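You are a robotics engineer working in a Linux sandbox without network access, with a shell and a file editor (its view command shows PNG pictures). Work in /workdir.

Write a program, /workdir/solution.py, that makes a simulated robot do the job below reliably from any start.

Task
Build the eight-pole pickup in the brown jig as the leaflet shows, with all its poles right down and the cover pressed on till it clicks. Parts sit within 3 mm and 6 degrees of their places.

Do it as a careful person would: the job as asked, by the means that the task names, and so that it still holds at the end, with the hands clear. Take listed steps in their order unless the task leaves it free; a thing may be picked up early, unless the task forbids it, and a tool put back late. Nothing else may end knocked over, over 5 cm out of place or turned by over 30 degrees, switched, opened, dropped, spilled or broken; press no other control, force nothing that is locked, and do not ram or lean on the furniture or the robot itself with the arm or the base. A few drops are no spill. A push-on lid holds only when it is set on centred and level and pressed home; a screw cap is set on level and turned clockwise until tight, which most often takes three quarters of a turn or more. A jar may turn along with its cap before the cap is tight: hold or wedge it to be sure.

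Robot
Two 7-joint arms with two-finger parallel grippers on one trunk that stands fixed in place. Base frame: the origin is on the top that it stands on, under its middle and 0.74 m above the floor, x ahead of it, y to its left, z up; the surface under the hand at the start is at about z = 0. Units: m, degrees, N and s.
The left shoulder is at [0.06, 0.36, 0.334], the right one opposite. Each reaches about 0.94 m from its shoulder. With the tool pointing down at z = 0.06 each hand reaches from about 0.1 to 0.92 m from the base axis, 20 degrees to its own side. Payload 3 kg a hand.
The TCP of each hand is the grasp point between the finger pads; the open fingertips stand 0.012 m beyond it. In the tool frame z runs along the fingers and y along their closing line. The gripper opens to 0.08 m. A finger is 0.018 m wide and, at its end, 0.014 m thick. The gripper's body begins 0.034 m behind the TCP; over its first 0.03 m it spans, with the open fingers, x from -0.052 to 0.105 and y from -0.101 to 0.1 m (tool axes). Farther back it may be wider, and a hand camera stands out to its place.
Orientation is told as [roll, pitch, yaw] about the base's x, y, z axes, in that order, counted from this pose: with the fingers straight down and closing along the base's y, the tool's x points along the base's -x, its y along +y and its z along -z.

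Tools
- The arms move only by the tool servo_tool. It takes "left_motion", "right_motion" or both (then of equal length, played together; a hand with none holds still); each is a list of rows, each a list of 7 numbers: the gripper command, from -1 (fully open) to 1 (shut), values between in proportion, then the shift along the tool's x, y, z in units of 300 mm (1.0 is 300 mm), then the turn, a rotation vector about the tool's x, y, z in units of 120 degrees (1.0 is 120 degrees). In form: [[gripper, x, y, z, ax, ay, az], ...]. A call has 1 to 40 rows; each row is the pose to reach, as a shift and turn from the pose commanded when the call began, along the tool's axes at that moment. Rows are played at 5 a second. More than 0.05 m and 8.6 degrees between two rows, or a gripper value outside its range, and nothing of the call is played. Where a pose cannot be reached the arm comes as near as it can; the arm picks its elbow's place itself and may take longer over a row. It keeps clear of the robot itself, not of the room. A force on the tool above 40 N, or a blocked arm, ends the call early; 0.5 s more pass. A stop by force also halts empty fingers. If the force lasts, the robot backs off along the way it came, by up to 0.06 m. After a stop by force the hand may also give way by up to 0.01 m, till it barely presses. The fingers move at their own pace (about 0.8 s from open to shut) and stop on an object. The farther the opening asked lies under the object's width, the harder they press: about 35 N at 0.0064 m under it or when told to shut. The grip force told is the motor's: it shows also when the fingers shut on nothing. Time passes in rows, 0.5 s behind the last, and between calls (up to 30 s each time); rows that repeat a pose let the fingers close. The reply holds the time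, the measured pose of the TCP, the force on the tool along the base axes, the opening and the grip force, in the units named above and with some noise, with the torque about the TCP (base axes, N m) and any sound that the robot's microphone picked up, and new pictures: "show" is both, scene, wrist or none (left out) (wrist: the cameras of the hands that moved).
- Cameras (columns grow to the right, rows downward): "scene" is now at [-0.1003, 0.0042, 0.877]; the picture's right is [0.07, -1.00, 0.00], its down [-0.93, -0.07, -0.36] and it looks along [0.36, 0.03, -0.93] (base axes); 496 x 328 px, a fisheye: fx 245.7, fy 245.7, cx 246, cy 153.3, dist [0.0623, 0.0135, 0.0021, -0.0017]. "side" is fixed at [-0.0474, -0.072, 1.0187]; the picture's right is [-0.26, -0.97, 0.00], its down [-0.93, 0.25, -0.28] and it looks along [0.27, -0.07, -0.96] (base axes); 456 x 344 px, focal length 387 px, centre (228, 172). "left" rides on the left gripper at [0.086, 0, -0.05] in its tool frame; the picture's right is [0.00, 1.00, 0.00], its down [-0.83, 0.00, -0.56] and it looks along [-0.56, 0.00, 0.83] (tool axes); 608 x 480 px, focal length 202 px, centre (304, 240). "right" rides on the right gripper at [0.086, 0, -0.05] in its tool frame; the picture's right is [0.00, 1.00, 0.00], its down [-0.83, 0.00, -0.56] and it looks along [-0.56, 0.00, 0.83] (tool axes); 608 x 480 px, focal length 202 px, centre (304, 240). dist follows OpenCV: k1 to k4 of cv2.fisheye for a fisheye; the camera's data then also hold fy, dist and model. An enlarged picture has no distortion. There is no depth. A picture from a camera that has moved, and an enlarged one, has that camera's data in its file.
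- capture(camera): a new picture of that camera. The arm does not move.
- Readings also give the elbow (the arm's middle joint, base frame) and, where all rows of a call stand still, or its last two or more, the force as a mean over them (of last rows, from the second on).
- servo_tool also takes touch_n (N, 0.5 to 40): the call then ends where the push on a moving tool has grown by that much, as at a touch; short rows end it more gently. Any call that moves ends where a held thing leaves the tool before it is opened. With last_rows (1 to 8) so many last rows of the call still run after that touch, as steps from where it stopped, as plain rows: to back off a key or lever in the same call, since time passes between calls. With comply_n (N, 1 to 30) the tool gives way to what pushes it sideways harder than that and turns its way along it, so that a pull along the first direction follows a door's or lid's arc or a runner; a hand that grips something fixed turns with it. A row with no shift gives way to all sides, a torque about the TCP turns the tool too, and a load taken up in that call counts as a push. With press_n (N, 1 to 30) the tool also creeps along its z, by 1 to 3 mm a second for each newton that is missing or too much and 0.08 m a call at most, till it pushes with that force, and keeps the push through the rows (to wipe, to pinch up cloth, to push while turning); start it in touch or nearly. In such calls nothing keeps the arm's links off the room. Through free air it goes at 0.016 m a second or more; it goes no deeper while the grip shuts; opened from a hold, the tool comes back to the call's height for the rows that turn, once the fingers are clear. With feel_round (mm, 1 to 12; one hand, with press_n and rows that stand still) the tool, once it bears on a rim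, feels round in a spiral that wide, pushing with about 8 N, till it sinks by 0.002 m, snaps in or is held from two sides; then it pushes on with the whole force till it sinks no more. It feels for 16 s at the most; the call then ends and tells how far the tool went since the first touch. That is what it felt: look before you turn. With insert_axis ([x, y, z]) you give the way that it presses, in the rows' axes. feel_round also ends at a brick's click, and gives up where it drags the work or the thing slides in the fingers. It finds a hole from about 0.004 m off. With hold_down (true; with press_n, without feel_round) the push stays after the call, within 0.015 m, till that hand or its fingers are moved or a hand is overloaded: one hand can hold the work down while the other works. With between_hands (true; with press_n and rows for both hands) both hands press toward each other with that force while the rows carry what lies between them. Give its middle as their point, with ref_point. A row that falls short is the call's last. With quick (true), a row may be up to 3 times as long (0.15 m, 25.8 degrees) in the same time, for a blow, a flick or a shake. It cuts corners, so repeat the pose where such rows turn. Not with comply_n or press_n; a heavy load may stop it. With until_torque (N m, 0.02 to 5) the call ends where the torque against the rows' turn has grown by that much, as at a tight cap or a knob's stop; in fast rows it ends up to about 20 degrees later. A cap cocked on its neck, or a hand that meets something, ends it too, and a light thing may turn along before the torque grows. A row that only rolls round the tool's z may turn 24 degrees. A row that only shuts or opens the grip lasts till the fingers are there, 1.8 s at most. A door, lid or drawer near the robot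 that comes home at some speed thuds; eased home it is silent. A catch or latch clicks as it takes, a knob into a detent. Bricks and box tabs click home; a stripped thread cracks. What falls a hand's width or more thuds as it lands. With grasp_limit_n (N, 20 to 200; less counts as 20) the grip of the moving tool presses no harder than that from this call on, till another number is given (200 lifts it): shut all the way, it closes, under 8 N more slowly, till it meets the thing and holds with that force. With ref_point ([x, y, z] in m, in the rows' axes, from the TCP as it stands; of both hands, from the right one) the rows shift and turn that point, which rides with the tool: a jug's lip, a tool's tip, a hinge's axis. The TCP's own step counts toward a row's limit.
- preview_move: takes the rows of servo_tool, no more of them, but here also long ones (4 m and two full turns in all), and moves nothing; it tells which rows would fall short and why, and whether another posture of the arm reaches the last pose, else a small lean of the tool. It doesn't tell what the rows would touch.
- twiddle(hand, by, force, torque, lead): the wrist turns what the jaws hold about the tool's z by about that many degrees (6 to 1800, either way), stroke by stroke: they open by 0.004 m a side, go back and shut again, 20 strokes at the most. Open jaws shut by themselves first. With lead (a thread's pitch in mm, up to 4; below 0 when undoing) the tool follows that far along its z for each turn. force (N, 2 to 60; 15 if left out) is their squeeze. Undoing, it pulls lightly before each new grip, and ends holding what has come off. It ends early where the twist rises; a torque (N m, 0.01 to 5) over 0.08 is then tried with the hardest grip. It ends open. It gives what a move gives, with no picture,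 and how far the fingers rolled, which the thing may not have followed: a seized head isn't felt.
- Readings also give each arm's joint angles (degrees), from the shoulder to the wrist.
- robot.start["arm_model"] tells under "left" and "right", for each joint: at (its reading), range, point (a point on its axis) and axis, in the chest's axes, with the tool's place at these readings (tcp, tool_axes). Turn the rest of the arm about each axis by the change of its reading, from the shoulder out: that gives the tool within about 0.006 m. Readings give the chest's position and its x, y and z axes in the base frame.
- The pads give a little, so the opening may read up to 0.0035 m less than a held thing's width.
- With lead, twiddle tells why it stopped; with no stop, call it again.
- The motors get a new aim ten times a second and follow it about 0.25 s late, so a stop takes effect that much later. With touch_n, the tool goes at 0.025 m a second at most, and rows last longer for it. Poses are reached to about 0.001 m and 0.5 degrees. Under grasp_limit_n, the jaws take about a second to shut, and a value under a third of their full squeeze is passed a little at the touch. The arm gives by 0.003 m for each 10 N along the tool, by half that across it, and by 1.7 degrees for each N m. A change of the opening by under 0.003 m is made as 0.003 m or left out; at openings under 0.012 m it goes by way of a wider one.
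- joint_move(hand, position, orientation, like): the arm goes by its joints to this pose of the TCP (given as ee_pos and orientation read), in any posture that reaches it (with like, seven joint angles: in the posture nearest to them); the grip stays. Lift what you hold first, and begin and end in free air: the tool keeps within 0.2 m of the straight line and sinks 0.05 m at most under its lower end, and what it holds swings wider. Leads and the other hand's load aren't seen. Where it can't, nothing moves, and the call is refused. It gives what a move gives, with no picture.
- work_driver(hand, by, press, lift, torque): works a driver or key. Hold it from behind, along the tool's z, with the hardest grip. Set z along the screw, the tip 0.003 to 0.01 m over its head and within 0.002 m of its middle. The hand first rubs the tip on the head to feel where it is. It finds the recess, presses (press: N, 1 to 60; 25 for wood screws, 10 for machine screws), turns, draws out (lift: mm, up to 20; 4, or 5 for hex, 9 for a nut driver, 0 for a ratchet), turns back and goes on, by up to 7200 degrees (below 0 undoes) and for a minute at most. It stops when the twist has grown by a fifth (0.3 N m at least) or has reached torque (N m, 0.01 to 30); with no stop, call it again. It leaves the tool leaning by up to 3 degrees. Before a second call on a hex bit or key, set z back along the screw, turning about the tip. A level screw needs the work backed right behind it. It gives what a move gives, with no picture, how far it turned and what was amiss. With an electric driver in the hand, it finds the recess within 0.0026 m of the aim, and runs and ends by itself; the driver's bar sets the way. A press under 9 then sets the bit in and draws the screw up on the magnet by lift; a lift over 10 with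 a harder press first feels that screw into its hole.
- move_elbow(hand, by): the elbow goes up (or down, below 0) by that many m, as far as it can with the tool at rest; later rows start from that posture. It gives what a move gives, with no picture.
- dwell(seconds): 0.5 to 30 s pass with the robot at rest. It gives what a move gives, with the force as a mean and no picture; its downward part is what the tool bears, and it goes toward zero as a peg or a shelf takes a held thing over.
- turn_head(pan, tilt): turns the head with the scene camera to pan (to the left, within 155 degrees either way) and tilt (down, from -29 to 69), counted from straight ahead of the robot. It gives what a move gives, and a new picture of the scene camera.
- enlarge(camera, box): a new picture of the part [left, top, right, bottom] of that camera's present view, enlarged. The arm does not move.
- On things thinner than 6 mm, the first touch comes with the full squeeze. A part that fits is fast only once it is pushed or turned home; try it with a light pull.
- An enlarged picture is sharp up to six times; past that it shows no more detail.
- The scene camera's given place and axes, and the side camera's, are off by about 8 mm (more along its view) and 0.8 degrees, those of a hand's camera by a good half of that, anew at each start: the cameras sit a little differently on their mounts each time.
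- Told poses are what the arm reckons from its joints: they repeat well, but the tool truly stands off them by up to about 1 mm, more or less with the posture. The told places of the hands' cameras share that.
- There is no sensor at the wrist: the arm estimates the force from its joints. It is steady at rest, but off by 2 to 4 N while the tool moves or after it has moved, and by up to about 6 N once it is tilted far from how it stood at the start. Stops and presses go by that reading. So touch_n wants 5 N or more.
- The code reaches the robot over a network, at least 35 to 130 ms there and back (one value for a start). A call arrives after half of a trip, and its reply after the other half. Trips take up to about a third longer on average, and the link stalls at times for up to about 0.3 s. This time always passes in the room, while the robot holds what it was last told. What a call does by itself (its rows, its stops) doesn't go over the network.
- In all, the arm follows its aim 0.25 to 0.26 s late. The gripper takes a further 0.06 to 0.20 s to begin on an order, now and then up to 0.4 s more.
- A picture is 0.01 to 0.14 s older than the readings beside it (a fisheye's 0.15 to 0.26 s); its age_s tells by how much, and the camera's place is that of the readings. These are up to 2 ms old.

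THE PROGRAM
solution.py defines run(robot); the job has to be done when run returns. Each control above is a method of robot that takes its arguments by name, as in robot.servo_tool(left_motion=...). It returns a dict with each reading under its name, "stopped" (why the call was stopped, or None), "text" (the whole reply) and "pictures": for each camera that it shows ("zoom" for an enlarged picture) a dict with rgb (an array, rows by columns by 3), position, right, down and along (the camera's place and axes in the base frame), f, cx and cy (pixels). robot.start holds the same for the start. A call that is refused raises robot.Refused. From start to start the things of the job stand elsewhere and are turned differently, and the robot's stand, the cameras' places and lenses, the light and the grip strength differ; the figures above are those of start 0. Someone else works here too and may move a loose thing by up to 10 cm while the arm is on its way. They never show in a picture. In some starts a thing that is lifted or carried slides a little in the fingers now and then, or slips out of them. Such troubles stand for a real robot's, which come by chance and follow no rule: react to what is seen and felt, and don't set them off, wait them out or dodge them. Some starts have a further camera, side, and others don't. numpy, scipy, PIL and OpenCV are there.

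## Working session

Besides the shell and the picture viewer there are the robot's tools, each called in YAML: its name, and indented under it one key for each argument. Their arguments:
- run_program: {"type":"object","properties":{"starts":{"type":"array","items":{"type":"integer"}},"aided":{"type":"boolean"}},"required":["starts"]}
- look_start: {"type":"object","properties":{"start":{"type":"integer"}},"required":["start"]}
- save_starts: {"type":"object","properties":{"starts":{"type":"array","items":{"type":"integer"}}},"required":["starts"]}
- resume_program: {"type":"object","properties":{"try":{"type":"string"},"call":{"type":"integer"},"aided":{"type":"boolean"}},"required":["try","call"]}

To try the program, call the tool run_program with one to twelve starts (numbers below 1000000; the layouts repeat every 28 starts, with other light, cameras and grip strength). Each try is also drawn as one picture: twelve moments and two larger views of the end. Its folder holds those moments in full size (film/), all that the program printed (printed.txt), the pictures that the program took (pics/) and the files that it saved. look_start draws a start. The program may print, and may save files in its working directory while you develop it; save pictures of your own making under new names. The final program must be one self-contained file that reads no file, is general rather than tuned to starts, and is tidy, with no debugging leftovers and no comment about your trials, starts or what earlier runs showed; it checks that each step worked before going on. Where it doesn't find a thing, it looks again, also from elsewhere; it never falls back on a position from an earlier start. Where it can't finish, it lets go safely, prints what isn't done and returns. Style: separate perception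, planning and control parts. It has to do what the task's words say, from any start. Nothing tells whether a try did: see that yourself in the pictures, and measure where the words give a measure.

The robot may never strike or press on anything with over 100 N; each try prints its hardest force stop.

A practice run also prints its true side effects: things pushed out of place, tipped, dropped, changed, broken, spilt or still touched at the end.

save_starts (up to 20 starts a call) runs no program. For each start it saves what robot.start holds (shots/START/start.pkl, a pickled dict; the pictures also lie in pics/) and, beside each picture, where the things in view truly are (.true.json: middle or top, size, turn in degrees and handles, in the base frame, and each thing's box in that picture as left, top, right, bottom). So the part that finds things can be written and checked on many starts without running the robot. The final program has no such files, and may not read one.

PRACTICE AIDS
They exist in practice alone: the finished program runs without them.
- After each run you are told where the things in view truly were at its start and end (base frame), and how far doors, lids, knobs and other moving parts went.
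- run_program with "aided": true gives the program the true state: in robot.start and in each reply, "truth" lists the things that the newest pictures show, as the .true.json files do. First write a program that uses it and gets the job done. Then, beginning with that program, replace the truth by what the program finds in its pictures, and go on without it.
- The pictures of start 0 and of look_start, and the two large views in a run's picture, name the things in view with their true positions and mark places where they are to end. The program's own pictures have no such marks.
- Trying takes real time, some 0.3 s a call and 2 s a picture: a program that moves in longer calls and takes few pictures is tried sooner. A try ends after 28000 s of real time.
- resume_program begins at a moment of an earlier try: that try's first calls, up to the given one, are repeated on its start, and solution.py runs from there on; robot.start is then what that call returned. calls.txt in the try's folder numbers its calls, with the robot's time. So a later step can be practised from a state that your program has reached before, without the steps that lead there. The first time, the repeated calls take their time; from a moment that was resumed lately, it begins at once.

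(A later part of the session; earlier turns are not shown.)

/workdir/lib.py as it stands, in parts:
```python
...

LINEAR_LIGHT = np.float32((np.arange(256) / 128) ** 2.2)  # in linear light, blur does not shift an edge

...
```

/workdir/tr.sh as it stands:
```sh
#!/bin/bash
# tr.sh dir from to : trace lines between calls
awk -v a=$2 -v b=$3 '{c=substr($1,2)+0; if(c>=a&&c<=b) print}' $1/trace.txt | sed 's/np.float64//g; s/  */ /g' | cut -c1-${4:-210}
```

run_program:
  starts: [101,102,103,104,105,106,107,108,109,110,111,112]

```text
start 101: the program ran to its end; ended at 451 s after 370 calls; force stops 0; side effects: none; picture: runs/029_start101/film.png
truly, at the start (base frame, m): brass baseplate middle [0.237, -0.213, 0.009], turned 54.0 degrees; flat ceramic magnet middle [0.193, -0.381, 0.003], turned -49.0 degrees; wound copper coil middle [0.125, -0.156, 0.006], turned 109.0 degrees; wound copper coil middle [0.438, -0.143, 0.006], turned -124.0 degrees; steel pole piece middle [0.364, -0.296, 0.012], turned -16.0 degrees; steel pole piece middle [0.381, -0.141, 0.012], turned 31.0 degrees; steel pole piece middle [0.371, -0.214, 0.012], turned 123.0 degrees; steel pole piece middle [0.303, -0.369, 0.012], turned 164.0 degrees; steel pole piece middle [0.372, -0.25, 0.012], turned -27.0 degrees; steel pole piece middle [0.311, -0.301, 0.012], turned -129.0 degrees; cream pickup cover middle [0.294, -0.033, 0.008], turned 0.0 degrees; pickup leaflet middle [0.588, -0.145, 0.133], turned -91.0 degrees; carton leaflet middle [0.504, -0.72, 0.133], turned -90.0 degrees; boxed tuner set middle [0.3, -0.575, 0.017], turned -90.0 degrees; boxed pickup middle [0.225, -0.46, 0.018], turned 0.0 degrees; boxed knob set middle [0.3, -0.7, 0.015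], turned -90.0 degrees
truly, at the end (base frame, m): brass baseplate middle [0.325, -0.196, 0.023], turned 90.0 degrees; flat ceramic magnet middle [0.325, -0.195, 0.019], turned 90.0 degrees; wound copper coil middle [0.314, -0.195, 0.028], turned 89.0 degrees; wound copper coil middle [0.337, -0.196, 0.028], turned -90.0 degrees; steel pole piece middle [0.337, -0.168, 0.028], turned -17.0 degrees; steel pole piece middle [0.338, -0.206, 0.028], turned -89.0 degrees; steel pole piece middle [0.314, -0.186, 0.028], turned 30.0 degrees; steel pole piece middle [0.314, -0.167, 0.028], turned 122.0 degrees; steel pole piece middle [0.338, -0.225, 0.028], turned 165.0 degrees; steel pole piece middle [0.313, -0.205, 0.028], turned -27.0 degrees; steel pole piece middle [0.337, -0.186, 0.028], turned -97.0 degrees; steel pole piece middle [0.314, -0.224, 0.028], turned -130.0 degrees; cream pickup cover middle [0.325, -0.196, 0.029], turned 89.0 degrees; pickup leaflet middle [0.588, -0.145, 0.133], turned -91.0 degrees; brown shipping carton back top flap middle [0.204, -0.78, 0.011], turned to 0.0 degrees (shut 90.0, open 0.0); boxed bridge middle [0.3, -0.82, 0.014], turned -90.0 degrees
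truly, parts that move: brown shipping carton left top flap turns from 90 (shut) to 0 (open) degrees: 0 at the start, 0 to 0 on the way, 0 at the end; brown shipping carton back top flap turns from 90 (shut) to 0 (open) degrees: 0 at the start, 0 to 0 on the way, 0 at the end
[368] The pickup is built.
real 872 calls 370

start 102: the program ran to its end; ended at 624 s after 545 calls; force stops 0; side effects: none; picture: runs/029_start102/film.png
truly, at the start (base frame, m): brass baseplate middle [0.231, -0.081, 0.009], turned -103.0 degrees; flat ceramic magnet middle [0.23, -0.356, 0.003], turned 7.0 degrees; wound copper coil middle [0.253, -0.255, 0.006], turned 135.0 degrees; wound copper coil middle [0.414, -0.061, 0.006], turned 96.0 degrees; steel pole piece middle [0.33, -0.281, 0.012], turned -111.0 degrees; steel pole piece middle [0.278, -0.181, 0.012], turned -112.0 degrees; steel pole piece middle [0.236, -0.342, 0.012], turned 145.0 degrees; steel pole piece middle [0.4, -0.156, 0.012], turned 141.0 degrees; cream pickup cover middle [0.333, -0.092, 0.008], turned 4.0 degrees; pickup leaflet middle [0.59, -0.237, 0.133], turned -89.0 degrees; boxed tuner set middle [0.3, -0.575, 0.017], turned -90.0 degrees; boxed pickup middle [0.225, -0.46, 0.018], turned 0.0 degrees; carton leaflet middle [0.504, -0.72, 0.133], turned -90.0 degrees; brown shipping carton left top flap middle [0.2, -0.6, 0.008], turned to 0.0 degrees (shut 90.0, open 0.0); boxed knob set middle [0.3, -0.7, 0.015], turned -90.0 degrees; brown shipping carton front top flap middle [0.204, -0.63, 0.002], turned to 0.0 degrees (shut 90.0, open 0.0)
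truly, at the end (base frame, m): brass baseplate middle [0.326, -0.196, 0.023], turned -90.0 degrees; flat ceramic magnet middle [0.326, -0.196, 0.019], turned 90.0 degrees; wound copper coil middle [0.315, -0.196, 0.028], turned 90.0 degrees; wound copper coil middle [0.338, -0.196, 0.028], turned 90.0 degrees; steel pole piece middle [0.314, -0.225, 0.028], turned 144.0 degrees; steel pole piece middle [0.315, -0.187, 0.028], turned -111.0 degrees; steel pole piece middle [0.338, -0.187, 0.028], turned -92.0 degrees; steel pole piece middle [0.338, -0.206, 0.028], turned 154.0 degrees; steel pole piece middle [0.338, -0.225, 0.028], turned -89.0 degrees; steel pole piece middle [0.315, -0.206, 0.028], turned 174.0 degrees; cream pickup cover middle [0.326, -0.196, 0.029], turned 90.0 degrees; pickup leaflet middle [0.59, -0.237, 0.133], turned -89.0 degrees; brown shipping carton back top flap middle [0.204, -0.78, 0.011], turned to 0.0 degrees (shut 90.0, open 0.0); boxed bridge middle [0.3, -0.82, 0.014], turned -90.0 degrees; boxed knob set middle [0.3, -0.7, 0.015], turned -90.0 degrees; brown shipping carton back wall middle [0.115, -0.78, 0.011], turned to 178.0 degrees (shut 90.0, open 0.0)
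truly, parts that move: brown shipping carton left top flap turns from 90 (shut) to 0 (open) degrees: 0 at the start, 0 to 0 on the way, 0 at the end; brown shipping carton front top flap turns from 90 (shut) to 0 (open) degrees: 0 at the start, 0 to 0 on the way, 0 at the end; brown shipping carton back top flap turns from 90 (shut) to 0 (open) degrees: 0 at the start, 0 to 0 on the way, 0 at the end; brown shipping carton left wall turns from 90 (shut) to 0 (open) degrees: 2 at the start, 2 to 2 on the way, 2 at the end; brown shipping carton back wall turns from 90 (shut) to 0 (open) degrees: 178 at the start, 178 to 178 on the way, 178 at the end
[60] Setback: the left arm was stopped on its way, or its load has slipped.
[411] Setback: the pole is not where it was.
[543] The pickup is built.
real 1222 calls 545

start 103: the program ran to its end; ended at 540 s after 444 calls; force stops 0; side effects: none; picture: runs/029_start103/film.png
truly, at the start (base frame, m): brass baseplate middle [0.193, -0.14, 0.009], turned -91.0 degrees; flat ceramic magnet middle [0.206, -0.289, 0.003], turned 87.0 degrees; wound copper coil middle [0.261, -0.351, 0.006], turned 99.0 degrees; wound copper coil middle [0.403, -0.065, 0.006], turned -62.0 degrees; steel pole piece middle [0.279, -0.223, 0.012], turned -38.0 degrees; steel pole piece middle [0.387, -0.408, 0.012], turned -62.0 degrees; steel pole piece middle [0.451, -0.165, 0.012], turned -96.0 degrees; steel pole piece middle [0.259, -0.193, 0.012], turned 65.0 degrees; cream pickup cover middle [0.307, -0.033, 0.008], turned 3.0 degrees; pickup leaflet middle [0.586, -0.141, 0.133], turned -89.0 degrees; boxed tuner set middle [0.3, -0.575, 0.017], turned -90.0 degrees; carton leaflet middle [0.504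, -0.72, 0.133], turned -90.0 degrees; boxed pickup middle [0.225, -0.46, 0.018], turned 0.0 degrees; boxed knob set middle [0.3, -0.7, 0.015], turned -90.0 degrees
truly, at the end (base frame, m): brass baseplate middle [0.326, -0.195, 0.023], turned -90.0 degrees; flat ceramic magnet middle [0.326, -0.196, 0.019], turned 90.0 degrees; wound copper coil middle [0.337, -0.196, 0.028], turned 90.0 degrees; wound copper coil middle [0.314, -0.196, 0.028], turned -90.0 degrees; steel pole piece middle [0.315, -0.225, 0.028], turned 16.0 degrees; steel pole piece middle [0.338, -0.168, 0.028], turned 77.0 degrees; steel pole piece middle [0.338, -0.186, 0.028], turned -134.0 degrees; steel pole piece middle [0.315, -0.168, 0.028], turned -23.0 degrees; steel pole piece middle [0.337, -0.225, 0.028], turned -63.0 degrees; steel pole piece middle [0.315, -0.206, 0.028], turned -110.0 degrees; steel pole piece middle [0.337, -0.205, 0.028], turned 34.0 degrees; steel pole piece middle [0.315, -0.186, 0.028], turned 80.0 degrees; cream pickup cover middle [0.326, -0.195, 0.029], turned 90.0 degrees; pickup leaflet middle [0.586, -0.141, 0.133], turned -89.0 degrees; brown shipping carton back top flap middle [0.204, -0.78, 0.011], turned to 0.0 degrees (shut 90.0, open 0.0); boxed bridge middle [0.3, -0.82, 0.014], turned -90.0 degrees
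truly, parts that move: brown shipping carton left top flap turns from 90 (shut) to 0 (open) degrees: 0 at the start, 0 to 0 on the way, 0 at the end; brown shipping carton front top flap turns from 90 (shut) to 0 (open) degrees: 0 at the start, 0 to 0 on the way, 0 at the end; brown shipping carton back top flap turns from 90 (shut) to 0 (open) degrees: 0 at the start, 0 to 0 on the way, 0 at the end; brown shipping carton left wall turns from 90 (shut) to 0 (open) degrees: 2 at the start, 2 to 2 on the way, 2 at the end; brown shipping carton left bottom flap turns from 90 (shut) to 0 (open) degrees: 0 at the start, 0 to 0 on the way, 0 at the end
[48] Setback: the baseplate is not where it was.
[161] Setback: the magnet is held so that it cannot be set in.
[442] The pickup is built.
real 983 calls 444

start 104: the program ran to its end; ended at 386 s after 327 calls; force stops 0; side effects: none; picture: runs/029_start104/film.png
truly, at the start (base frame, m): brass baseplate middle [0.101, -0.139, 0.009], turned 22.0 degrees; flat ceramic magnet middle [0.185, -0.139, 0.003], turned 108.0 degrees; wound copper coil middle [0.199, -0.314, 0.006], turned -5.0 degrees; wound copper coil middle [0.431, -0.117, 0.006], turned -75.0 degrees; steel pole piece middle [0.319, -0.312, 0.012], turned -151.0 degrees; steel pole piece middle [0.374, -0.115, 0.012], turned 71.0 degrees; steel pole piece middle [0.266, -0.185, 0.012], turned -46.0 degrees; steel pole piece middle [0.349, -0.39, 0.012], turned -110.0 degrees; steel pole piece middle [0.331, -0.275, 0.012], turned -49.0 degrees; steel pole piece middle [0.366, -0.327, 0.012], turned -10.0 degrees; steel pole piece middle [0.372, -0.205, 0.012], turned -163.0 degrees; steel pole piece middle [0.4, -0.018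, 0.012], turned 103.0 degrees; cream pickup cover middle [0.289, -0.068, 0.008], turned 128.0 degrees; pickup leaflet middle [0.579, -0.15, 0.133], turned -90.0 degrees; boxed tuner set middle [0.3, -0.575, 0.017], turned -90.0 degrees; carton leaflet middle [0.504, -0.72, 0.133], turned -90.0 degrees
truly, at the end (base frame, m): brass baseplate middle [0.326, -0.196, 0.023], turned 90.0 degrees; flat ceramic magnet middle [0.326, -0.196, 0.019], turned 90.0 degrees; wound copper coil middle [0.314, -0.195, 0.028], turned 90.0 degrees; wound copper coil middle [0.338, -0.196, 0.028], turned -91.0 degrees; steel pole piece middle [0.314, -0.223, 0.028], turned -151.0 degrees; steel pole piece middle [0.338, -0.187, 0.028], turned 71.0 degrees; steel pole piece middle [0.313, -0.186, 0.028], turned -47.0 degrees; steel pole piece middle [0.337, -0.224, 0.028], turned -112.0 degrees; steel pole piece middle [0.313, -0.204, 0.028], turned -49.0 degrees; steel pole piece middle [0.338, -0.167, 0.028], turned -10.0 degrees; steel pole piece middle [0.313, -0.166, 0.028], turned -159.0 degrees; steel pole piece middle [0.338, -0.205, 0.028], turned 87.0 degrees; cream pickup cover middle [0.326, -0.196, 0.029], turned 90.0 degrees; pickup leaflet middle [0.579, -0.15, 0.133], turned -90.0 degrees; brown shipping carton back top flap middle [0.204, -0.78, 0.011], turned to 0.0 degrees (shut 90.0, open 0.0); boxed bridge middle [0.3, -0.82, 0.014], turned -90.0 degrees
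truly, parts that move: brown shipping carton back top flap turns from 90 (shut) to 0 (open) degrees: 0 at the start, 0 to 0 on the way, 0 at the end; brown shipping carton left top flap turns from 90 (shut) to 0 (open) degrees: 0 at the start, 0 to 0 on the way, 0 at the end
[325] The pickup is built.
real 727 calls 327

start 105: the program ran to its end; ended at 746 s after 510 calls; force stops 0; side effects: none; picture: runs/029_start105/film.png
truly, at the start (base frame, m): brass baseplate middle [0.138, -0.127, 0.009], turned -91.0 degrees; flat ceramic magnet middle [0.339, -0.431, 0.003], turned -58.0 degrees; wound copper coil middle [0.219, -0.38, 0.006], turned -121.0 degrees; wound copper coil middle [0.438, -0.207, 0.006], turned -99.0 degrees; steel pole piece middle [0.188, -0.263, 0.012], turned -172.0 degrees; steel pole piece middle [0.28, -0.428, 0.012], turned 92.0 degrees; steel pole piece middle [0.347, -0.376, 0.012], turned 108.0 degrees; steel pole piece middle [0.187, -0.496, 0.012], turned 78.0 degrees; steel pole piece middle [0.277, -0.459, 0.012], turned 127.0 degrees; steel pole piece middle [0.27, -0.497, 0.012], turned 180.0 degrees; cream pickup cover middle [0.236, -0.189, 0.008], turned 4.0 degrees; brown shipping carton front bottom flap middle [0.026, -0.73, 0.002], turned to 0.0 degrees (shut 90.0, open 0.0); brown shipping carton left bottom flap middle [0.03, -0.7, 0.008], turned to 0.0 degrees (shut 90.0, open 0.0); brown shipping carton left wall middle [0.115, -0.7, 0.008], turned to 2.0 degrees (shut 90.0, open 0.0); brown shipping carton back bottom flap middle [0.026, -0.88, 0.011], turned to 0.0 degrees (shut 90.0, open 0.0); brown shipping carton back wall middle [0.115, -0.88, 0.011], turned to 178.0 degrees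 (shut 90.0, open 0.0)
truly, at the end (base frame, m): brass baseplate middle [0.324, -0.296, 0.023], turned -90.0 degrees; flat ceramic magnet middle [0.324, -0.296, 0.019], turned -90.0 degrees; wound copper coil middle [0.313, -0.296, 0.028], turned -90.0 degrees; wound copper coil middle [0.337, -0.296, 0.028], turned -90.0 degrees; steel pole piece middle [0.313, -0.305, 0.028], turned 106.0 degrees; steel pole piece middle [0.313, -0.324, 0.028], turned 107.0 degrees; steel pole piece middle [0.337, -0.306, 0.028], turned 137.0 degrees; steel pole piece middle [0.336, -0.325, 0.028], turned -128.0 degrees; cream pickup cover middle [0.324, -0.296, 0.029], turned -90.0 degrees; teal guitar body middle [0.346, 0.121, 0.035], turned -90.0 degrees; pickup leaflet middle [0.579, -0.25, 0.133], turned -90.0 degrees; boxed knob set middle [0.3, -0.8, 0.015], turned -90.0 degrees; brown shipping carton left top flap middle [0.2, -0.7, 0.008], turned to 0.0 degrees (shut 90.0, open 0.0); brown shipping carton back top flap middle [0.204, -0.88, 0.011], turned to 0.0 degrees (shut 90.0, open 0.0); brown shipping carton front top flap middle [0.204, -0.73, 0.002], turned to 0.0 degrees (shut 90.0, open 0.0); boxed tuner set middle [0.3, -0.675, 0.017], turned -90.0 degrees
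truly, parts that move: brown shipping carton front bottom flap turns from 90 (shut) to 0 (open) degrees: 0 at the start, 0 to 0 on the way, 0 at the end; brown shipping carton left bottom flap turns from 90 (shut) to 0 (open) degrees: 0 at the start, 0 to 0 on the way, 0 at the end; brown shipping carton left wall turns from 90 (shut) to 0 (open) degrees: 2 at the start, 2 to 2 on the way, 2 at the end; brown shipping carton back bottom flap turns from 90 (shut) to 0 (open) degrees: 0 at the start, 0 to 0 on the way, 0 at the end; brown shipping carton back wall turns from 90 (shut) to 0 (open) degrees: 178 at the start, 178 to 178 on the way, 178 at the end; brown shipping carton left top flap turns from 90 (shut) to 0 (open) degrees: 0 at the start, 0 to 0 on the way, 0 at the end; brown shipping carton back top flap turns from 90 (shut) to 0 (open) degrees: 0 at the start, 0 to 0 on the way, 0 at the end; brown shipping carton front top flap turns from 90 (shut) to 0 (open) degrees: 0 at the start, 0 to 0 on the way, 0 at the end
[376] Setback: the left arm finds no way to [ 117. -250.   30.].
[378] Setback: no pole is found where it can be taken.
[502] The pickup is built.
real 1406 calls 504

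start 106: the program ran to its end; ended at 613 s after 528 calls; force stops 0; side effects: none; picture: runs/029_start106/film.png
truly, at the start (base frame, m): brass baseplate middle [0.16, -0.07, 0.009], turned 153.0 degrees; flat ceramic magnet middle [0.151, -0.254, 0.003], turned -139.0 degrees; wound copper coil middle [0.227, -0.313, 0.006], turned 101.0 degrees; wound copper coil middle [0.444, -0.115, 0.006], turned -72.0 degrees; steel pole piece middle [0.292, -0.293, 0.012], turned 174.0 degrees; steel pole piece middle [0.253, -0.053, 0.012], turned 129.0 degrees; steel pole piece middle [0.324, -0.296, 0.012], turned 44.0 degrees; steel pole piece middle [0.284, -0.324, 0.012], turned 162.0 degrees; steel pole piece middle [0.268, -0.194, 0.012], turned -124.0 degrees; steel pole piece middle [0.382, -0.205, 0.005], turned -73.0 degrees; cream pickup cover middle [0.326, -0.089, 0.008], turned -13.0 degrees; pickup leaflet middle [0.595, -0.11, 0.133], turned -91.0 degrees; boxed tuner set middle [0.3, -0.575, 0.017], turned -90.0 degrees; carton leaflet middle [0.504, -0.72, 0.133], turned -90.0 degrees; boxed pickup middle [0.225, -0.46, 0.018], turned 0.0 degrees; boxed knob set middle [0.3, -0.7, 0.015], turned -90.0 degrees
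truly, at the end (base frame, m): brass baseplate middle [0.325, -0.195, 0.023], turned 90.0 degrees; flat ceramic magnet middle [0.326, -0.194, 0.019], turned -90.0 degrees; wound copper coil middle [0.338, -0.195, 0.028], turned 90.0 degrees; wound copper coil middle [0.313, -0.195, 0.028], turned -90.0 degrees; steel pole piece middle [0.313, -0.186, 0.028], turned -171.0 degrees; steel pole piece middle [0.337, -0.186, 0.028], turned 124.0 degrees; steel pole piece middle [0.338, -0.167, 0.028], turned 59.0 degrees; steel pole piece middle [0.313, -0.205, 0.028], turned 44.0 degrees; steel pole piece middle [0.313, -0.167, 0.028], turned 60.0 degrees; steel pole piece middle [0.338, -0.205, 0.028], turned 161.0 degrees; steel pole piece middle [0.313, -0.224, 0.028], turned -124.0 degrees; steel pole piece middle [0.337, -0.224, 0.028], turned 98.0 degrees; cream pickup cover middle [0.325, -0.195, 0.029], turned 90.0 degrees; boxed tuner set middle [0.3, -0.575, 0.017], turned -90.0 degrees; boxed pickup middle [0.225, -0.46, 0.018], turned 0.0 degrees; carton leaflet middle [0.504, -0.72, 0.133], turned -90.0 degrees
truly, parts that move: brown shipping carton left top flap turns from 90 (shut) to 0 (open) degrees: 0 at the start, 0 to 0 on the way, 0 at the end; brown shipping carton back top flap turns from 90 (shut) to 0 (open) degrees: 0 at the start, 0 to 0 on the way, 0 at the end; brown shipping carton back wall turns from 90 (shut) to 0 (open) degrees: 178 at the start, 178 to 178 on the way, 178 at the end; brown shipping carton front top flap turns from 90 (shut) to 0 (open) degrees: 0 at the start, 0 to 0 on the way, 0 at the end; brown shipping carton left wall turns from 90 (shut) to 0 (open) degrees: 2 at the start, 2 to 2 on the way, 2 at the end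; brown shipping carton left bottom flap turns from 90 (shut) to 0 (open) degrees: 0 at the start, 0 to 0 on the way, 0 at the end
[326] Setback: the pole has not stayed where it was set down.
[440] Setback: the fingers do not get hold of the cover.
[525] The pickup is built.
real 1158 calls 527

start 107: the program ran to its end; ended at 508 s after 420 calls; force stops 0; side effects: none; picture: runs/029_start107/film.png
truly, at the start (base frame, m): brass baseplate middle [0.221, -0.052, 0.009], turned 35.0 degrees; flat ceramic magnet middle [0.303, -0.343, 0.003], turned 146.0 degrees; wound copper coil middle [0.195, -0.212, 0.006], turned -7.0 degrees; wound copper coil middle [0.423, -0.078, 0.006], turned 71.0 degrees; steel pole piece middle [0.253, -0.156, 0.012], turned -86.0 degrees; steel pole piece middle [0.19, -0.285, 0.012], turned 76.0 degrees; steel pole piece middle [0.371, -0.171, 0.012], turned 104.0 degrees; steel pole piece middle [0.339, -0.016, 0.012], turned -112.0 degrees; steel pole piece middle [0.357, -0.323, 0.012], turned -166.0 degrees; steel pole piece middle [0.277, -0.253, 0.012], turned 64.0 degrees; cream pickup cover middle [0.335, -0.065, 0.008], turned 0.0 degrees; pickup leaflet middle [0.593, -0.122, 0.133], turned -91.0 degrees; boxed pickup middle [0.225, -0.46, 0.018], turned 0.0 degrees; boxed tuner set middle [0.3, -0.575, 0.017], turned -90.0 degrees; hardware leaflet middle [0.614, 0.38, 0.133], turned -90.0 degrees; brown shipping carton left top flap middle [0.2, -0.6, 0.008], turned to 0.0 degrees (shut 90.0, open 0.0)
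truly, at the end (base frame, m): brass baseplate middle [0.324, -0.196, 0.023], turned 90.0 degrees; flat ceramic magnet middle [0.324, -0.195, 0.019], turned -91.0 degrees; wound copper coil middle [0.312, -0.196, 0.028], turned -90.0 degrees; wound copper coil middle [0.337, -0.196, 0.028], turned 90.0 degrees; steel pole piece middle [0.337, -0.168, 0.028], turned -52.0 degrees; steel pole piece middle [0.312, -0.187, 0.028], turned -86.0 degrees; steel pole piece middle [0.337, -0.224, 0.028], turned 44.0 degrees; steel pole piece middle [0.337, -0.206, 0.028], turned 76.0 degrees; steel pole piece middle [0.312, -0.168, 0.028], turned 88.0 degrees; steel pole piece middle [0.337, -0.186, 0.028], turned -111.0 degrees; steel pole piece middle [0.312, -0.225, 0.028], turned -166.0 degrees; steel pole piece middle [0.313, -0.206, 0.028], turned 63.0 degrees; cream pickup cover middle [0.324, -0.196, 0.029], turned -90.0 degrees; pickup leaflet middle [0.593, -0.122, 0.133], turned -91.0 degrees; brown shipping carton back top flap middle [0.204, -0.78, 0.011], turned to 0.0 degrees (shut 90.0, open 0.0); boxed bridge middle [0.3, -0.82, 0.014], turned -90.0 degrees
truly, parts that move: brown shipping carton left top flap turns from 90 (shut) to 0 (open) degrees: 0 at the start, 0 to 0 on the way, 0 at the end; brown shipping carton back top flap turns from 90 (shut) to 0 (open) degrees: 0 at the start, 0 to 0 on the way, 0 at the end; brown shipping carton left wall turns from 90 (shut) to 0 (open) degrees: 2 at the start, 2 to 2 on the way, 2 at the end
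[75] Setback: the magnet is not where it was.
[417] The pickup is built.
real 964 calls 419

start 108: the program ran to its end; ended at 421 s after 363 calls; force stops 0; side effects: none; picture: runs/029_start108/film.png
truly, at the start (base frame, m): brass baseplate middle [0.221, -0.083, 0.009], turned -100.0 degrees; flat ceramic magnet middle [0.226, -0.255, 0.003], turned 83.0 degrees; wound copper coil middle [0.104, -0.159, 0.006], turned -156.0 degrees; wound copper coil middle [0.317, -0.334, 0.006], turned 31.0 degrees; steel pole piece middle [0.372, -0.119, 0.012], turned -89.0 degrees; steel pole piece middle [0.275, -0.19, 0.012], turned 24.0 degrees; steel pole piece middle [0.178, -0.171, 0.012], turned -33.0 degrees; steel pole piece middle [0.196, -0.238, 0.012], turned -88.0 degrees; steel pole piece middle [0.422, -0.124, 0.012], turned -84.0 degrees; steel pole piece middle [0.361, -0.272, 0.012], turned -38.0 degrees; steel pole piece middle [0.22, -0.168, 0.012], turned 28.0 degrees; cream pickup cover middle [0.353, -0.046, 0.008], turned -10.0 degrees; pickup leaflet middle [0.57, -0.203, 0.133], turned -86.0 degrees; boxed pickup middle [0.225, -0.46, 0.018], turned 0.0 degrees; boxed tuner set middle [0.3, -0.575, 0.017], turned -90.0 degrees; brown shipping carton left top flap middle [0.2, -0.6, 0.008], turned to 0.0 degrees (shut 90.0, open 0.0)
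truly, at the end (base frame, m): brass baseplate middle [0.325, -0.196, 0.023], turned -90.0 degrees; flat ceramic magnet middle [0.325, -0.196, 0.019], turned -90.0 degrees; wound copper coil middle [0.337, -0.196, 0.028], turned -90.0 degrees; wound copper coil middle [0.313, -0.196, 0.028], turned 89.0 degrees; steel pole piece middle [0.313, -0.187, 0.028], turned -90.0 degrees; steel pole piece middle [0.314, -0.167, 0.028], turned 24.0 degrees; steel pole piece middle [0.337, -0.206, 0.028], turned -15.0 degrees; steel pole piece middle [0.337, -0.167, 0.028], turned -73.0 degrees; steel pole piece middle [0.337, -0.187, 0.028], turned -98.0 degrees; steel pole piece middle [0.337, -0.225, 0.028], turned -150.0 degrees; steel pole piece middle [0.312, -0.224, 0.028], turned -39.0 degrees; steel pole piece middle [0.313, -0.206, 0.028], turned 28.0 degrees; cream pickup cover middle [0.325, -0.196, 0.029], turned -90.0 degrees; pickup leaflet middle [0.57, -0.203, 0.133], turned -86.0 degrees; brown shipping carton back top flap middle [0.204, -0.78, 0.011], turned to 0.0 degrees (shut 90.0, open 0.0); boxed bridge middle [0.3, -0.82, 0.014], turned -90.0 degrees
truly, parts that move: brown shipping carton left top flap turns from 90 (shut) to 0 (open) degrees: 0 at the start, 0 to 0 on the way, 0 at the end; brown shipping carton back top flap turns from 90 (shut) to 0 (open) degrees: 0 at the start, 0 to 0 on the way, 0 at the end; brown shipping carton left wall turns from 90 (shut) to 0 (open) degrees: 2 at the start, 2 to 2 on the way, 2 at the end
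[95] Setback: the magnet is held so that it cannot be set in.
[361] The pickup is built.
real 837 calls 363

start 109: the program ran to its end; ended at 469 s after 370 calls; force stops 0; side effects: none; picture: runs/029_start109/film.png
truly, at the start (base frame, m): brass baseplate middle [0.158, -0.141, 0.009], turned -98.0 degrees; flat ceramic magnet middle [0.342, -0.365, 0.003], turned 145.0 degrees; wound copper coil middle [0.082, -0.164, 0.006], turned 73.0 degrees; wound copper coil middle [0.195, -0.059, 0.006], turned 5.0 degrees; steel pole piece middle [0.249, -0.183, 0.012], turned 115.0 degrees; steel pole piece middle [0.391, -0.162, 0.005], turned 101.0 degrees; steel pole piece middle [0.244, -0.211, 0.012], turned 81.0 degrees; steel pole piece middle [0.24, -0.285, 0.012], turned 109.0 degrees; steel pole piece middle [0.306, -0.412, 0.012], turned 73.0 degrees; steel pole piece middle [0.459, -0.096, 0.012], turned -127.0 degrees; steel pole piece middle [0.257, -0.105, 0.012], turned -32.0 degrees; cream pickup cover middle [0.37, -0.074, 0.008], turned 21.0 degrees; pickup leaflet middle [0.593, -0.193, 0.133], turned -90.0 degrees; boxed pickup middle [0.225, -0.46, 0.018], turned 0.0 degrees; boxed tuner set middle [0.3, -0.575, 0.017], turned -90.0 degrees; teal guitar body middle [0.346, 0.221, 0.035], turned -90.0 degrees
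truly, at the end (base frame, m): brass baseplate middle [0.325, -0.196, 0.023], turned -90.0 degrees; flat ceramic magnet middle [0.325, -0.196, 0.019], turned 90.0 degrees; wound copper coil middle [0.337, -0.196, 0.028], turned 89.0 degrees; wound copper coil middle [0.313, -0.196, 0.028], turned -90.0 degrees; steel pole piece middle [0.313, -0.168, 0.028], turned 129.0 degrees; steel pole piece middle [0.337, -0.224, 0.028], turned 96.0 degrees; steel pole piece middle [0.336, -0.205, 0.028], turned 14.0 degrees; steel pole piece middle [0.313, -0.187, 0.028], turned 81.0 degrees; steel pole piece middle [0.313, -0.225, 0.028], turned 111.0 degrees; steel pole piece middle [0.337, -0.167, 0.028], turned 68.0 degrees; steel pole piece middle [0.336, -0.187, 0.028], turned -142.0 degrees; steel pole piece middle [0.312, -0.207, 0.028], turned -37.0 degrees; cream pickup cover middle [0.325, -0.196, 0.029], turned 90.0 degrees; pickup leaflet middle [0.593, -0.193, 0.133], turned -90.0 degrees; brown shipping carton back top flap middle [0.204, -0.78, 0.011], turned to 0.0 degrees (shut 90.0, open 0.0); boxed bridge middle [0.3, -0.82, 0.014], turned -90.0 degrees
truly, parts that move: brown shipping carton left top flap turns from 90 (shut) to 0 (open) degrees: 0 at the start, 0 to 0 on the way, 0 at the end; brown shipping carton back top flap turns from 90 (shut) to 0 (open) degrees: 0 at the start, 0 to 0 on the way, 0 at the end
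[368] The pickup is built.
real 913 calls 370

start 110: the program ran to its end; ended at 411 s after 349 calls; force stops 0; side effects: none; picture: runs/029_start110/film.png
truly, at the start (base frame, m): brass baseplate middle [0.097, -0.164, 0.009], turned 144.0 degrees; flat ceramic magnet middle [0.241, -0.293, 0.003], turned -107.0 degrees; wound copper coil middle [0.285, -0.363, 0.006], turned 90.0 degrees; wound copper coil middle [0.428, -0.094, 0.006], turned -102.0 degrees; steel pole piece middle [0.279, -0.138, 0.012], turned -100.0 degrees; steel pole piece middle [0.371, -0.23, 0.012], turned 146.0 degrees; steel pole piece middle [0.359, -0.383, 0.012], turned -55.0 degrees; steel pole piece middle [0.293, -0.109, 0.012], turned -42.0 degrees; steel pole piece middle [0.306, -0.272, 0.012], turned -137.0 degrees; cream pickup cover middle [0.359, -0.067, 0.008], turned 89.0 degrees; pickup leaflet middle [0.579, -0.15, 0.133], turned -90.0 degrees; boxed tuner set middle [0.3, -0.575, 0.017], turned -90.0 degrees; carton leaflet middle [0.504, -0.72, 0.133], turned -90.0 degrees; boxed pickup middle [0.225, -0.46, 0.018], turned 0.0 degrees; boxed knob set middle [0.3, -0.7, 0.015], turned -90.0 degrees; brown shipping carton left top flap middle [0.2, -0.6, 0.008], turned to 0.0 degrees (shut 90.0, open 0.0)
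truly, at the end (base frame, m): brass baseplate middle [0.325, -0.196, 0.023], turned -90.0 degrees; flat ceramic magnet middle [0.325, -0.196, 0.019], turned -91.0 degrees; wound copper coil middle [0.313, -0.196, 0.028], turned 90.0 degrees; wound copper coil middle [0.337, -0.196, 0.028], turned 90.0 degrees; steel pole piece middle [0.337, -0.206, 0.028], turned 85.0 degrees; steel pole piece middle [0.313, -0.187, 0.028], turned -99.0 degrees; steel pole piece middle [0.313, -0.168, 0.028], turned 145.0 degrees; steel pole piece middle [0.313, -0.206, 0.028], turned 115.0 degrees; steel pole piece middle [0.337, -0.224, 0.028], turned -54.0 degrees; steel pole piece middle [0.338, -0.168, 0.028], turned -39.0 degrees; steel pole piece middle [0.314, -0.225, 0.028], turned -137.0 degrees; steel pole piece middle [0.337, -0.187, 0.028], turned -125.0 degrees; cream pickup cover middle [0.325, -0.196, 0.029], turned 90.0 degrees; pickup leaflet middle [0.579, -0.15, 0.133], turned -90.0 degrees; brown shipping carton back top flap middle [0.204, -0.78, 0.011], turned to 0.0 degrees (shut 90.0, open 0.0); boxed bridge middle [0.3, -0.82, 0.014], turned -90.0 degrees
truly, parts that move: brown shipping carton left top flap turns from 90 (shut) to 0 (open) degrees: 0 at the start, 0 to 0 on the way, 0 at the end; brown shipping carton front top flap turns from 90 (shut) to 0 (open) degrees: 0 at the start, 0 to 0 on the way, 0 at the end; brown shipping carton back top flap turns from 90 (shut) to 0 (open) degrees: 0 at the start, 0 to 0 on the way, 0 at the end
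[344] The pickup is built.
real 817 calls 346

start 111: the program ran to its end; ended at 439 s after 375 calls; force stops 0; side effects: none; picture: runs/029_start111/film.png
truly, at the start (base frame, m): brass baseplate middle [0.138, -0.041, 0.009], turned 15.0 degrees; flat ceramic magnet middle [0.312, -0.356, 0.003], turned -78.0 degrees; wound copper coil middle [0.216, -0.308, 0.006], turned 79.0 degrees; wound copper coil middle [0.442, -0.091, 0.006], turned -90.0 degrees; steel pole piece middle [0.36, -0.271, 0.012], turned -146.0 degrees; steel pole piece middle [0.273, -0.294, 0.012], turned -137.0 degrees; steel pole piece middle [0.328, -0.285, 0.012], turned 109.0 degrees; steel pole piece middle [0.463, -0.016, 0.012], turned -51.0 degrees; cream pickup cover middle [0.355, -0.051, 0.008], turned 24.0 degrees; pickup leaflet middle [0.595, -0.117, 0.133], turned -89.0 degrees; carton leaflet middle [0.504, -0.72, 0.133], turned -90.0 degrees; boxed tuner set middle [0.3, -0.575, 0.017], turned -90.0 degrees; boxed knob set middle [0.3, -0.7, 0.015], turned -90.0 degrees; boxed pickup middle [0.225, -0.46, 0.018], turned 0.0 degrees; brown shipping carton left top flap middle [0.2, -0.6, 0.008], turned to 0.0 degrees (shut 90.0, open 0.0); brown shipping carton front top flap middle [0.204, -0.63, 0.002], turned to 0.0 degrees (shut 90.0, open 0.0)
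truly, at the end (base frame, m): brass baseplate middle [0.325, -0.196, 0.023], turned -90.0 degrees; flat ceramic magnet middle [0.325, -0.196, 0.019], turned -90.0 degrees; wound copper coil middle [0.312, -0.196, 0.028], turned 90.0 degrees; wound copper coil middle [0.336, -0.196, 0.028], turned -90.0 degrees; steel pole piece middle [0.336, -0.187, 0.028], turned -159.0 degrees; steel pole piece middle [0.312, -0.224, 0.028], turned -146.0 degrees; steel pole piece middle [0.336, -0.168, 0.028], turned 9.0 degrees; steel pole piece middle [0.312, -0.168, 0.028], turned -137.0 degrees; steel pole piece middle [0.312, -0.186, 0.028], turned 100.0 degrees; steel pole piece middle [0.312, -0.206, 0.028], turned 106.0 degrees; steel pole piece middle [0.336, -0.206, 0.028], turned 59.0 degrees; steel pole piece middle [0.336, -0.225, 0.028], turned -66.0 degrees; cream pickup cover middle [0.325, -0.196, 0.029], turned -90.0 degrees; pickup leaflet middle [0.595, -0.117, 0.133], turned -89.0 degrees; brown shipping carton back top flap middle [0.204, -0.78, 0.011], turned to 0.0 degrees (shut 90.0, open 0.0); boxed bridge middle [0.3, -0.82, 0.014], turned -90.0 degrees
truly, parts that move: brown shipping carton left top flap turns from 90 (shut) to 0 (open) degrees: 0 at the start, 0 to 0 on the way, 0 at the end; brown shipping carton front top flap turns from 90 (shut) to 0 (open) degrees: 0 at the start, 0 to 0 on the way, 0 at the end; brown shipping carton back top flap turns from 90 (shut) to 0 (open) degrees: 0 at the start, 0 to 0 on the way, 0 at the end
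[70] Setback: the baseplate is held so that it cannot be set in.
[325] Setback: the pole has to be taken in another way.
[373] The pickup is built.
real 921 calls 375

start 112: the program ran to its end; ended at 407 s after 340 calls; force stops 0; side effects: none; picture: runs/029_start112/film.png
truly, at the start (base frame, m): brass baseplate middle [0.246, -0.26, 0.009], turned 130.0 degrees; flat ceramic magnet middle [0.143, -0.117, 0.003], turned -122.0 degrees; wound copper coil middle [0.225, -0.043, 0.006], turned 2.0 degrees; wound copper coil middle [0.111, -0.219, 0.006], turned 71.0 degrees; steel pole piece middle [0.341, -0.415, 0.012], turned -29.0 degrees; steel pole piece middle [0.435, -0.035, 0.012], turned -109.0 degrees; steel pole piece middle [0.454, -0.104, 0.012], turned 95.0 degrees; steel pole piece middle [0.281, -0.369, 0.012], turned 123.0 degrees; steel pole piece middle [0.236, -0.106, 0.012], turned -135.0 degrees; steel pole piece middle [0.346, -0.313, 0.012], turned 35.0 degrees; steel pole piece middle [0.167, -0.177, 0.012], turned 176.0 degrees; steel pole piece middle [0.389, -0.189, 0.012], turned -40.0 degrees; cream pickup cover middle [0.34, -0.066, 0.008], turned -6.0 degrees; pickup leaflet middle [0.581, -0.15, 0.133], turned -90.0 degrees; boxed pickup middle [0.225, -0.46, 0.018], turned 0.0 degrees; boxed tuner set middle [0.3, -0.575, 0.017], turned -90.0 degrees
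truly, at the end (base frame, m): brass baseplate middle [0.326, -0.196, 0.023], turned 90.0 degrees; flat ceramic magnet middle [0.326, -0.195, 0.019], turned -89.0 degrees; wound copper coil middle [0.314, -0.196, 0.028], turned -90.0 degrees; wound copper coil middle [0.338, -0.196, 0.028], turned 90.0 degrees; steel pole piece middle [0.338, -0.225, 0.028], turned -30.0 degrees; steel pole piece middle [0.337, -0.206, 0.028], turned -126.0 degrees; steel pole piece middle [0.338, -0.187, 0.028], turned 80.0 degrees; steel pole piece middle [0.339, -0.168, 0.028], turned 138.0 degrees; steel pole piece middle [0.314, -0.187, 0.028], turned -135.0 degrees; steel pole piece middle [0.314, -0.206, 0.028], turned 35.0 degrees; steel pole piece middle [0.315, -0.225, 0.028], turned -169.0 degrees; steel pole piece middle [0.313, -0.168, 0.028], turned -55.0 degrees; cream pickup cover middle [0.326, -0.196, 0.029], turned 90.0 degrees; pickup leaflet middle [0.581, -0.15, 0.133], turned -90.0 degrees; brown shipping carton back top flap middle [0.204, -0.78, 0.011], turned to 0.0 degrees (shut 90.0, open 0.0); boxed bridge middle [0.3, -0.82, 0.014], turned -90.0 degrees
truly, parts that move: brown shipping carton back top flap turns from 90 (shut) to 0 (open) degrees: 0 at the start, 0 to 0 on the way, 0 at the end; brown shipping carton left top flap turns from 90 (shut) to 0 (open) degrees: 0 at the start, 0 to 0 on the way, 0 at the end; brown shipping carton left wall turns from 90 (shut) to 0 (open) degrees: 2 at the start, 2 to 2 on the way, 2 at the end; brown shipping carton left bottom flap turns from 90 (shut) to 0 (open) degrees: 0 at the start, 0 to 0 on the way, 0 at the end
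[338] The pickup is built.
real 794 calls 340
```

```bash
cd /workdir && grep "SURVEY" runs/029_start101/trace.txt | sed 's/np.float32//g' | cut -c1-700; grep MOVE runs/029_start101/trace.txt | head -5 | cut -c1-150;  echo; sed -n 1,200p runs/028_start101/calls.txt | awk '{print $1,$2,$3,$4,$5}' | cut -c1-40 | awk '{k=$0; sub(/^[^a-z]*/,"",k); sub(/[^a-z_].*/,"",k); if(k!=p){printf "%s:%s ", $1,k}; p=k}'; echo; echo 105; ./tr.sh runs/029_start105 366 440 200 | grep -v "sighting" | cut -c1-200 | head -30
```

```text
[46] SURVEY True (324.54,-195.33,0.00) yaw 89.95 tilt [0. 0.] [('cover', 294.0, -34.0, 8.0, 0.67), ('baseplate', 237.0, -213.0, 9.0, 0.69), ('coil', 438.0, -143.0, 6.0, 0.74), ('coil', 125.0, -156.0, 6.0, 0.65), ('magnet', 192.0, -381.0, 3.0, 0.65), ('pole', 302.0, -369.0, 12.0, 0.69), ('pole', 364.0, -296.0, 12.0, 0.68), ('pole', 311.0, -301.0, 12.0, 0.67), ('pole', 371.0, -250.0, 12.0, 0.65), ('pole', 371.0, -214.0, 12.0, 0.64), ('pole', 256.0, -291.0, 12.0, 0.64), ('pole', 380.0, -141.0, 12.0, 0.63), ('pole', 236.0, -99.0, 12.0, 0.59), ('rack', 426.0, -250.0, 5.0, 0.85), ('box', 224.0, -460.0, 18.0, 0.51), ('box', 299.0, -575.0, 17.0, 0.54), ('leaflet', 591.0, -148.0, 133.0, 0.7), ('leafl
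[46] MOVE baseplate ('left', 'baseplate', 'seat', 0.4, '[ 237. -213.   13. -126.   -0.    0.]', np.float64(57.6), '[ 325. -195.   28.  -90.   -0.    0
[71] MOVE magnet ('left', 'magnet', 'drag', 18.0, '[ 196. -377.   21.   41.   42.    0.]', 22.0, '[ 232. -377.   21.   41.   42.    0.]')
[73] MOVE magnet ('left', 'pole', 'relay', 0.4, '[ 302. -369.   28.  135.   10.    0.]', np.float64(20.5), '[ 380. -355.   28.  135.   10.   -0.]')
[88] MOVE magnet ('left', 'magnet', 'drag', 15.4, '[ 190. -382.   21. -159.  -28.    0.]', 22.0, '[ 226. -382.   21. -159.  -28.    0.]')
[98] MOVE magnet ('left', 'magnet', 'seat', 3.9, '[ 237. -391.   15.  131.   -0.   -0.]', np.float64(22.8), '[ 325. -179.   35.  -90.   -0.    0.]')

1:s 
105
[370] l jump t=547 [ 340. -156. 152. 0. 0. -0.] True q [ 46. 22. 16. 119. -9. 40. 67.] dq 1 w 58.6 
[371] l jump t=548 [ 332. -163. 145. -5. 1. -1.] True q [ 45. 23. 18. 119. -8. 39. 62.] dq 1 w 58.6 
[372] l jump t=550 [ 220. -221. 86. -64. -9. -15.] True q [ 44. 32. 28. 123. -1. 17. 3.] dq 0 w 58.6 
[372] l jump t=550 [ 220. -221. 86. -64. -9. -15.] False q [ 44. 32. 28. 123. -1. 17. 3.] dq 60 w 58.6 
[373] l jump t=552 [ 220. -222. 177. -64. -10. -15.] True q [ 42. 20. 32. 124. 7. 27. -0.] dq 1 w 58.6 
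[373] l jump t=552 [ 220. -222. 177. -64. -10. -15.] False q [ 42. 20. 32. 124. 7. 27. -0.] dq 56 w 58.6 
[374] l jump t=553 [ 214. -227. 190. -68. -11. -15.] True q [ 40. 19. 34. 124. 8. 28. -4.] dq 1 w 58.6 
[374] l jump t=553 [ 214. -227. 190. -68. -11. -15.] False q [ 40. 19. 34. 124. 8. 28. -4.] dq 60 w 58.6 
[375] SHORT 4 [ 117. -250. 82. -120. -33. 0.] row 3, 4 (row 3: the arm would meet the robot's body; short by 0.01 m and 0.0 degrees; no clear posture reaches the last pose from here; it does with the 
[376] SHORT 9 [ 117. -250. 82. -120. -33. 0.] row 8, 9 (row 8: the arm would meet the robot's body; short by 0.028 m and 0.0 degrees; no clear posture reaches the last pose from here; it does with the
[376] !! Setback: the left arm finds no way to [ 117. -250. 30.].
[376] MOVE pole ('left', 'pole', 'relay', 14.8, '[ 117. -250. 30. -135. -33. 0.]', (20.5), '[ 260. -296. 30. -105. -31. 0.]')
[377] SHORT 1 [ 117. -250. 30. -135. -33. 0.] row 2 (row 2: the arm would meet the robot's body; short by 0.012 m and 4.0 degrees; no clear posture reaches the last pose from here; it does with the to
[377] MOVE pole ('left', 'pole', 'relay', 17.1, '[ 117. -250. 30. -150. -33. 0.]', (20.5), '[ 260. -296. 30. -105. -31. 0.]')
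[378] SHORT 1 [ 117. -250. 30. -150. -33. 0.] row 2 (row 2: the arm would meet the robot's body; short by 0.019 m and 8.0 degrees; no clear posture reaches the last pose from here)
[378] MOVE pole None
[378] !! Setback: no pole is found where it can be taken.
[380] l follow t=618 [ 279.8 -100.1 330.4 0. -0. 0.1] err [-0.2 -0.1 0.4] F [-1.8 0.9 -0.4] w 20.6 
[381] l jump t=620 [454. 444. 425. -0. -1. 0.] True q [-12. -29. -0. 134. -0. 74. -12.] dq 0 w 20.6 
[382] r jump t=623 [ 350. -500. 330. 0. 15. 0.] True q [-23. -32. 1. 148. -6. 78. -21.] dq 0 w 15.9 
[383] r jump t=624 [ 340. -505. 330. 0. 26. 0.] True q [-27. -26. 5. 143. -8. 87. -21.] dq 0 w 15.9 
[394] r jump t=627 [ 260. -325. 330. -0. 18. -0.] True q [ 7. -54. 1. 161. 3. 91. 7.] dq 0 w 15.9 
[408] r jump t=630 [ 226. -782. 440. -46. 0. 0.] True q [ 8. -45. -57. 121. -36. 89. 8.] dq 2 w 15.9 
[409] l jump t=634 [ 281. -100. 330. 0. -0. 0.] True q [ 47. -6. 17. 126. 2. 60. 63.] dq 2 w 20.6 
[410] l jump t=635 [ 330. -165. 330. 0. 26. 0.] True q [32. 18. 27. 97. 14. 81. 55.] dq 0 w 20.6 
[424] l jump t=639 [210. 16. 330. 0. 12. 0.] True q [ 65. -27. -3. 145. 10. 67. 58.] dq 3 w 20.6 
[434] SURVEY True (324.40,-294.96,0.00) yaw 89.91 tilt [ 0.01 -0.01] [('cover', 339.0, -156.0, 8.0, 0.68), ('pole', 117.0, -250.0, 12.0, 0.46), ('rack', 426.0, -350.0, 5.0, 0.79), ('box', 225.0, -560.
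[434] MOVE pole ('left', 'pole', 'relay', 12.6, '[ 117. -250. 30. -120. -33. 0.]', (20.5), '[ 220. -256. 30. -90. -31. -0.]')
[439] l jump t=660 [ 212. -138. 177. -65. -4. -7.] True q [ 52. 8. 20. 136. 7. 31. 1.] dq 1 w 20.6 
[439] l jump t=660 [ 212. -138. 177. -65. -4. -7.] False q [ 52. 8. 20. 136. 7. 31. 1.] dq 58 w 20.6 
```

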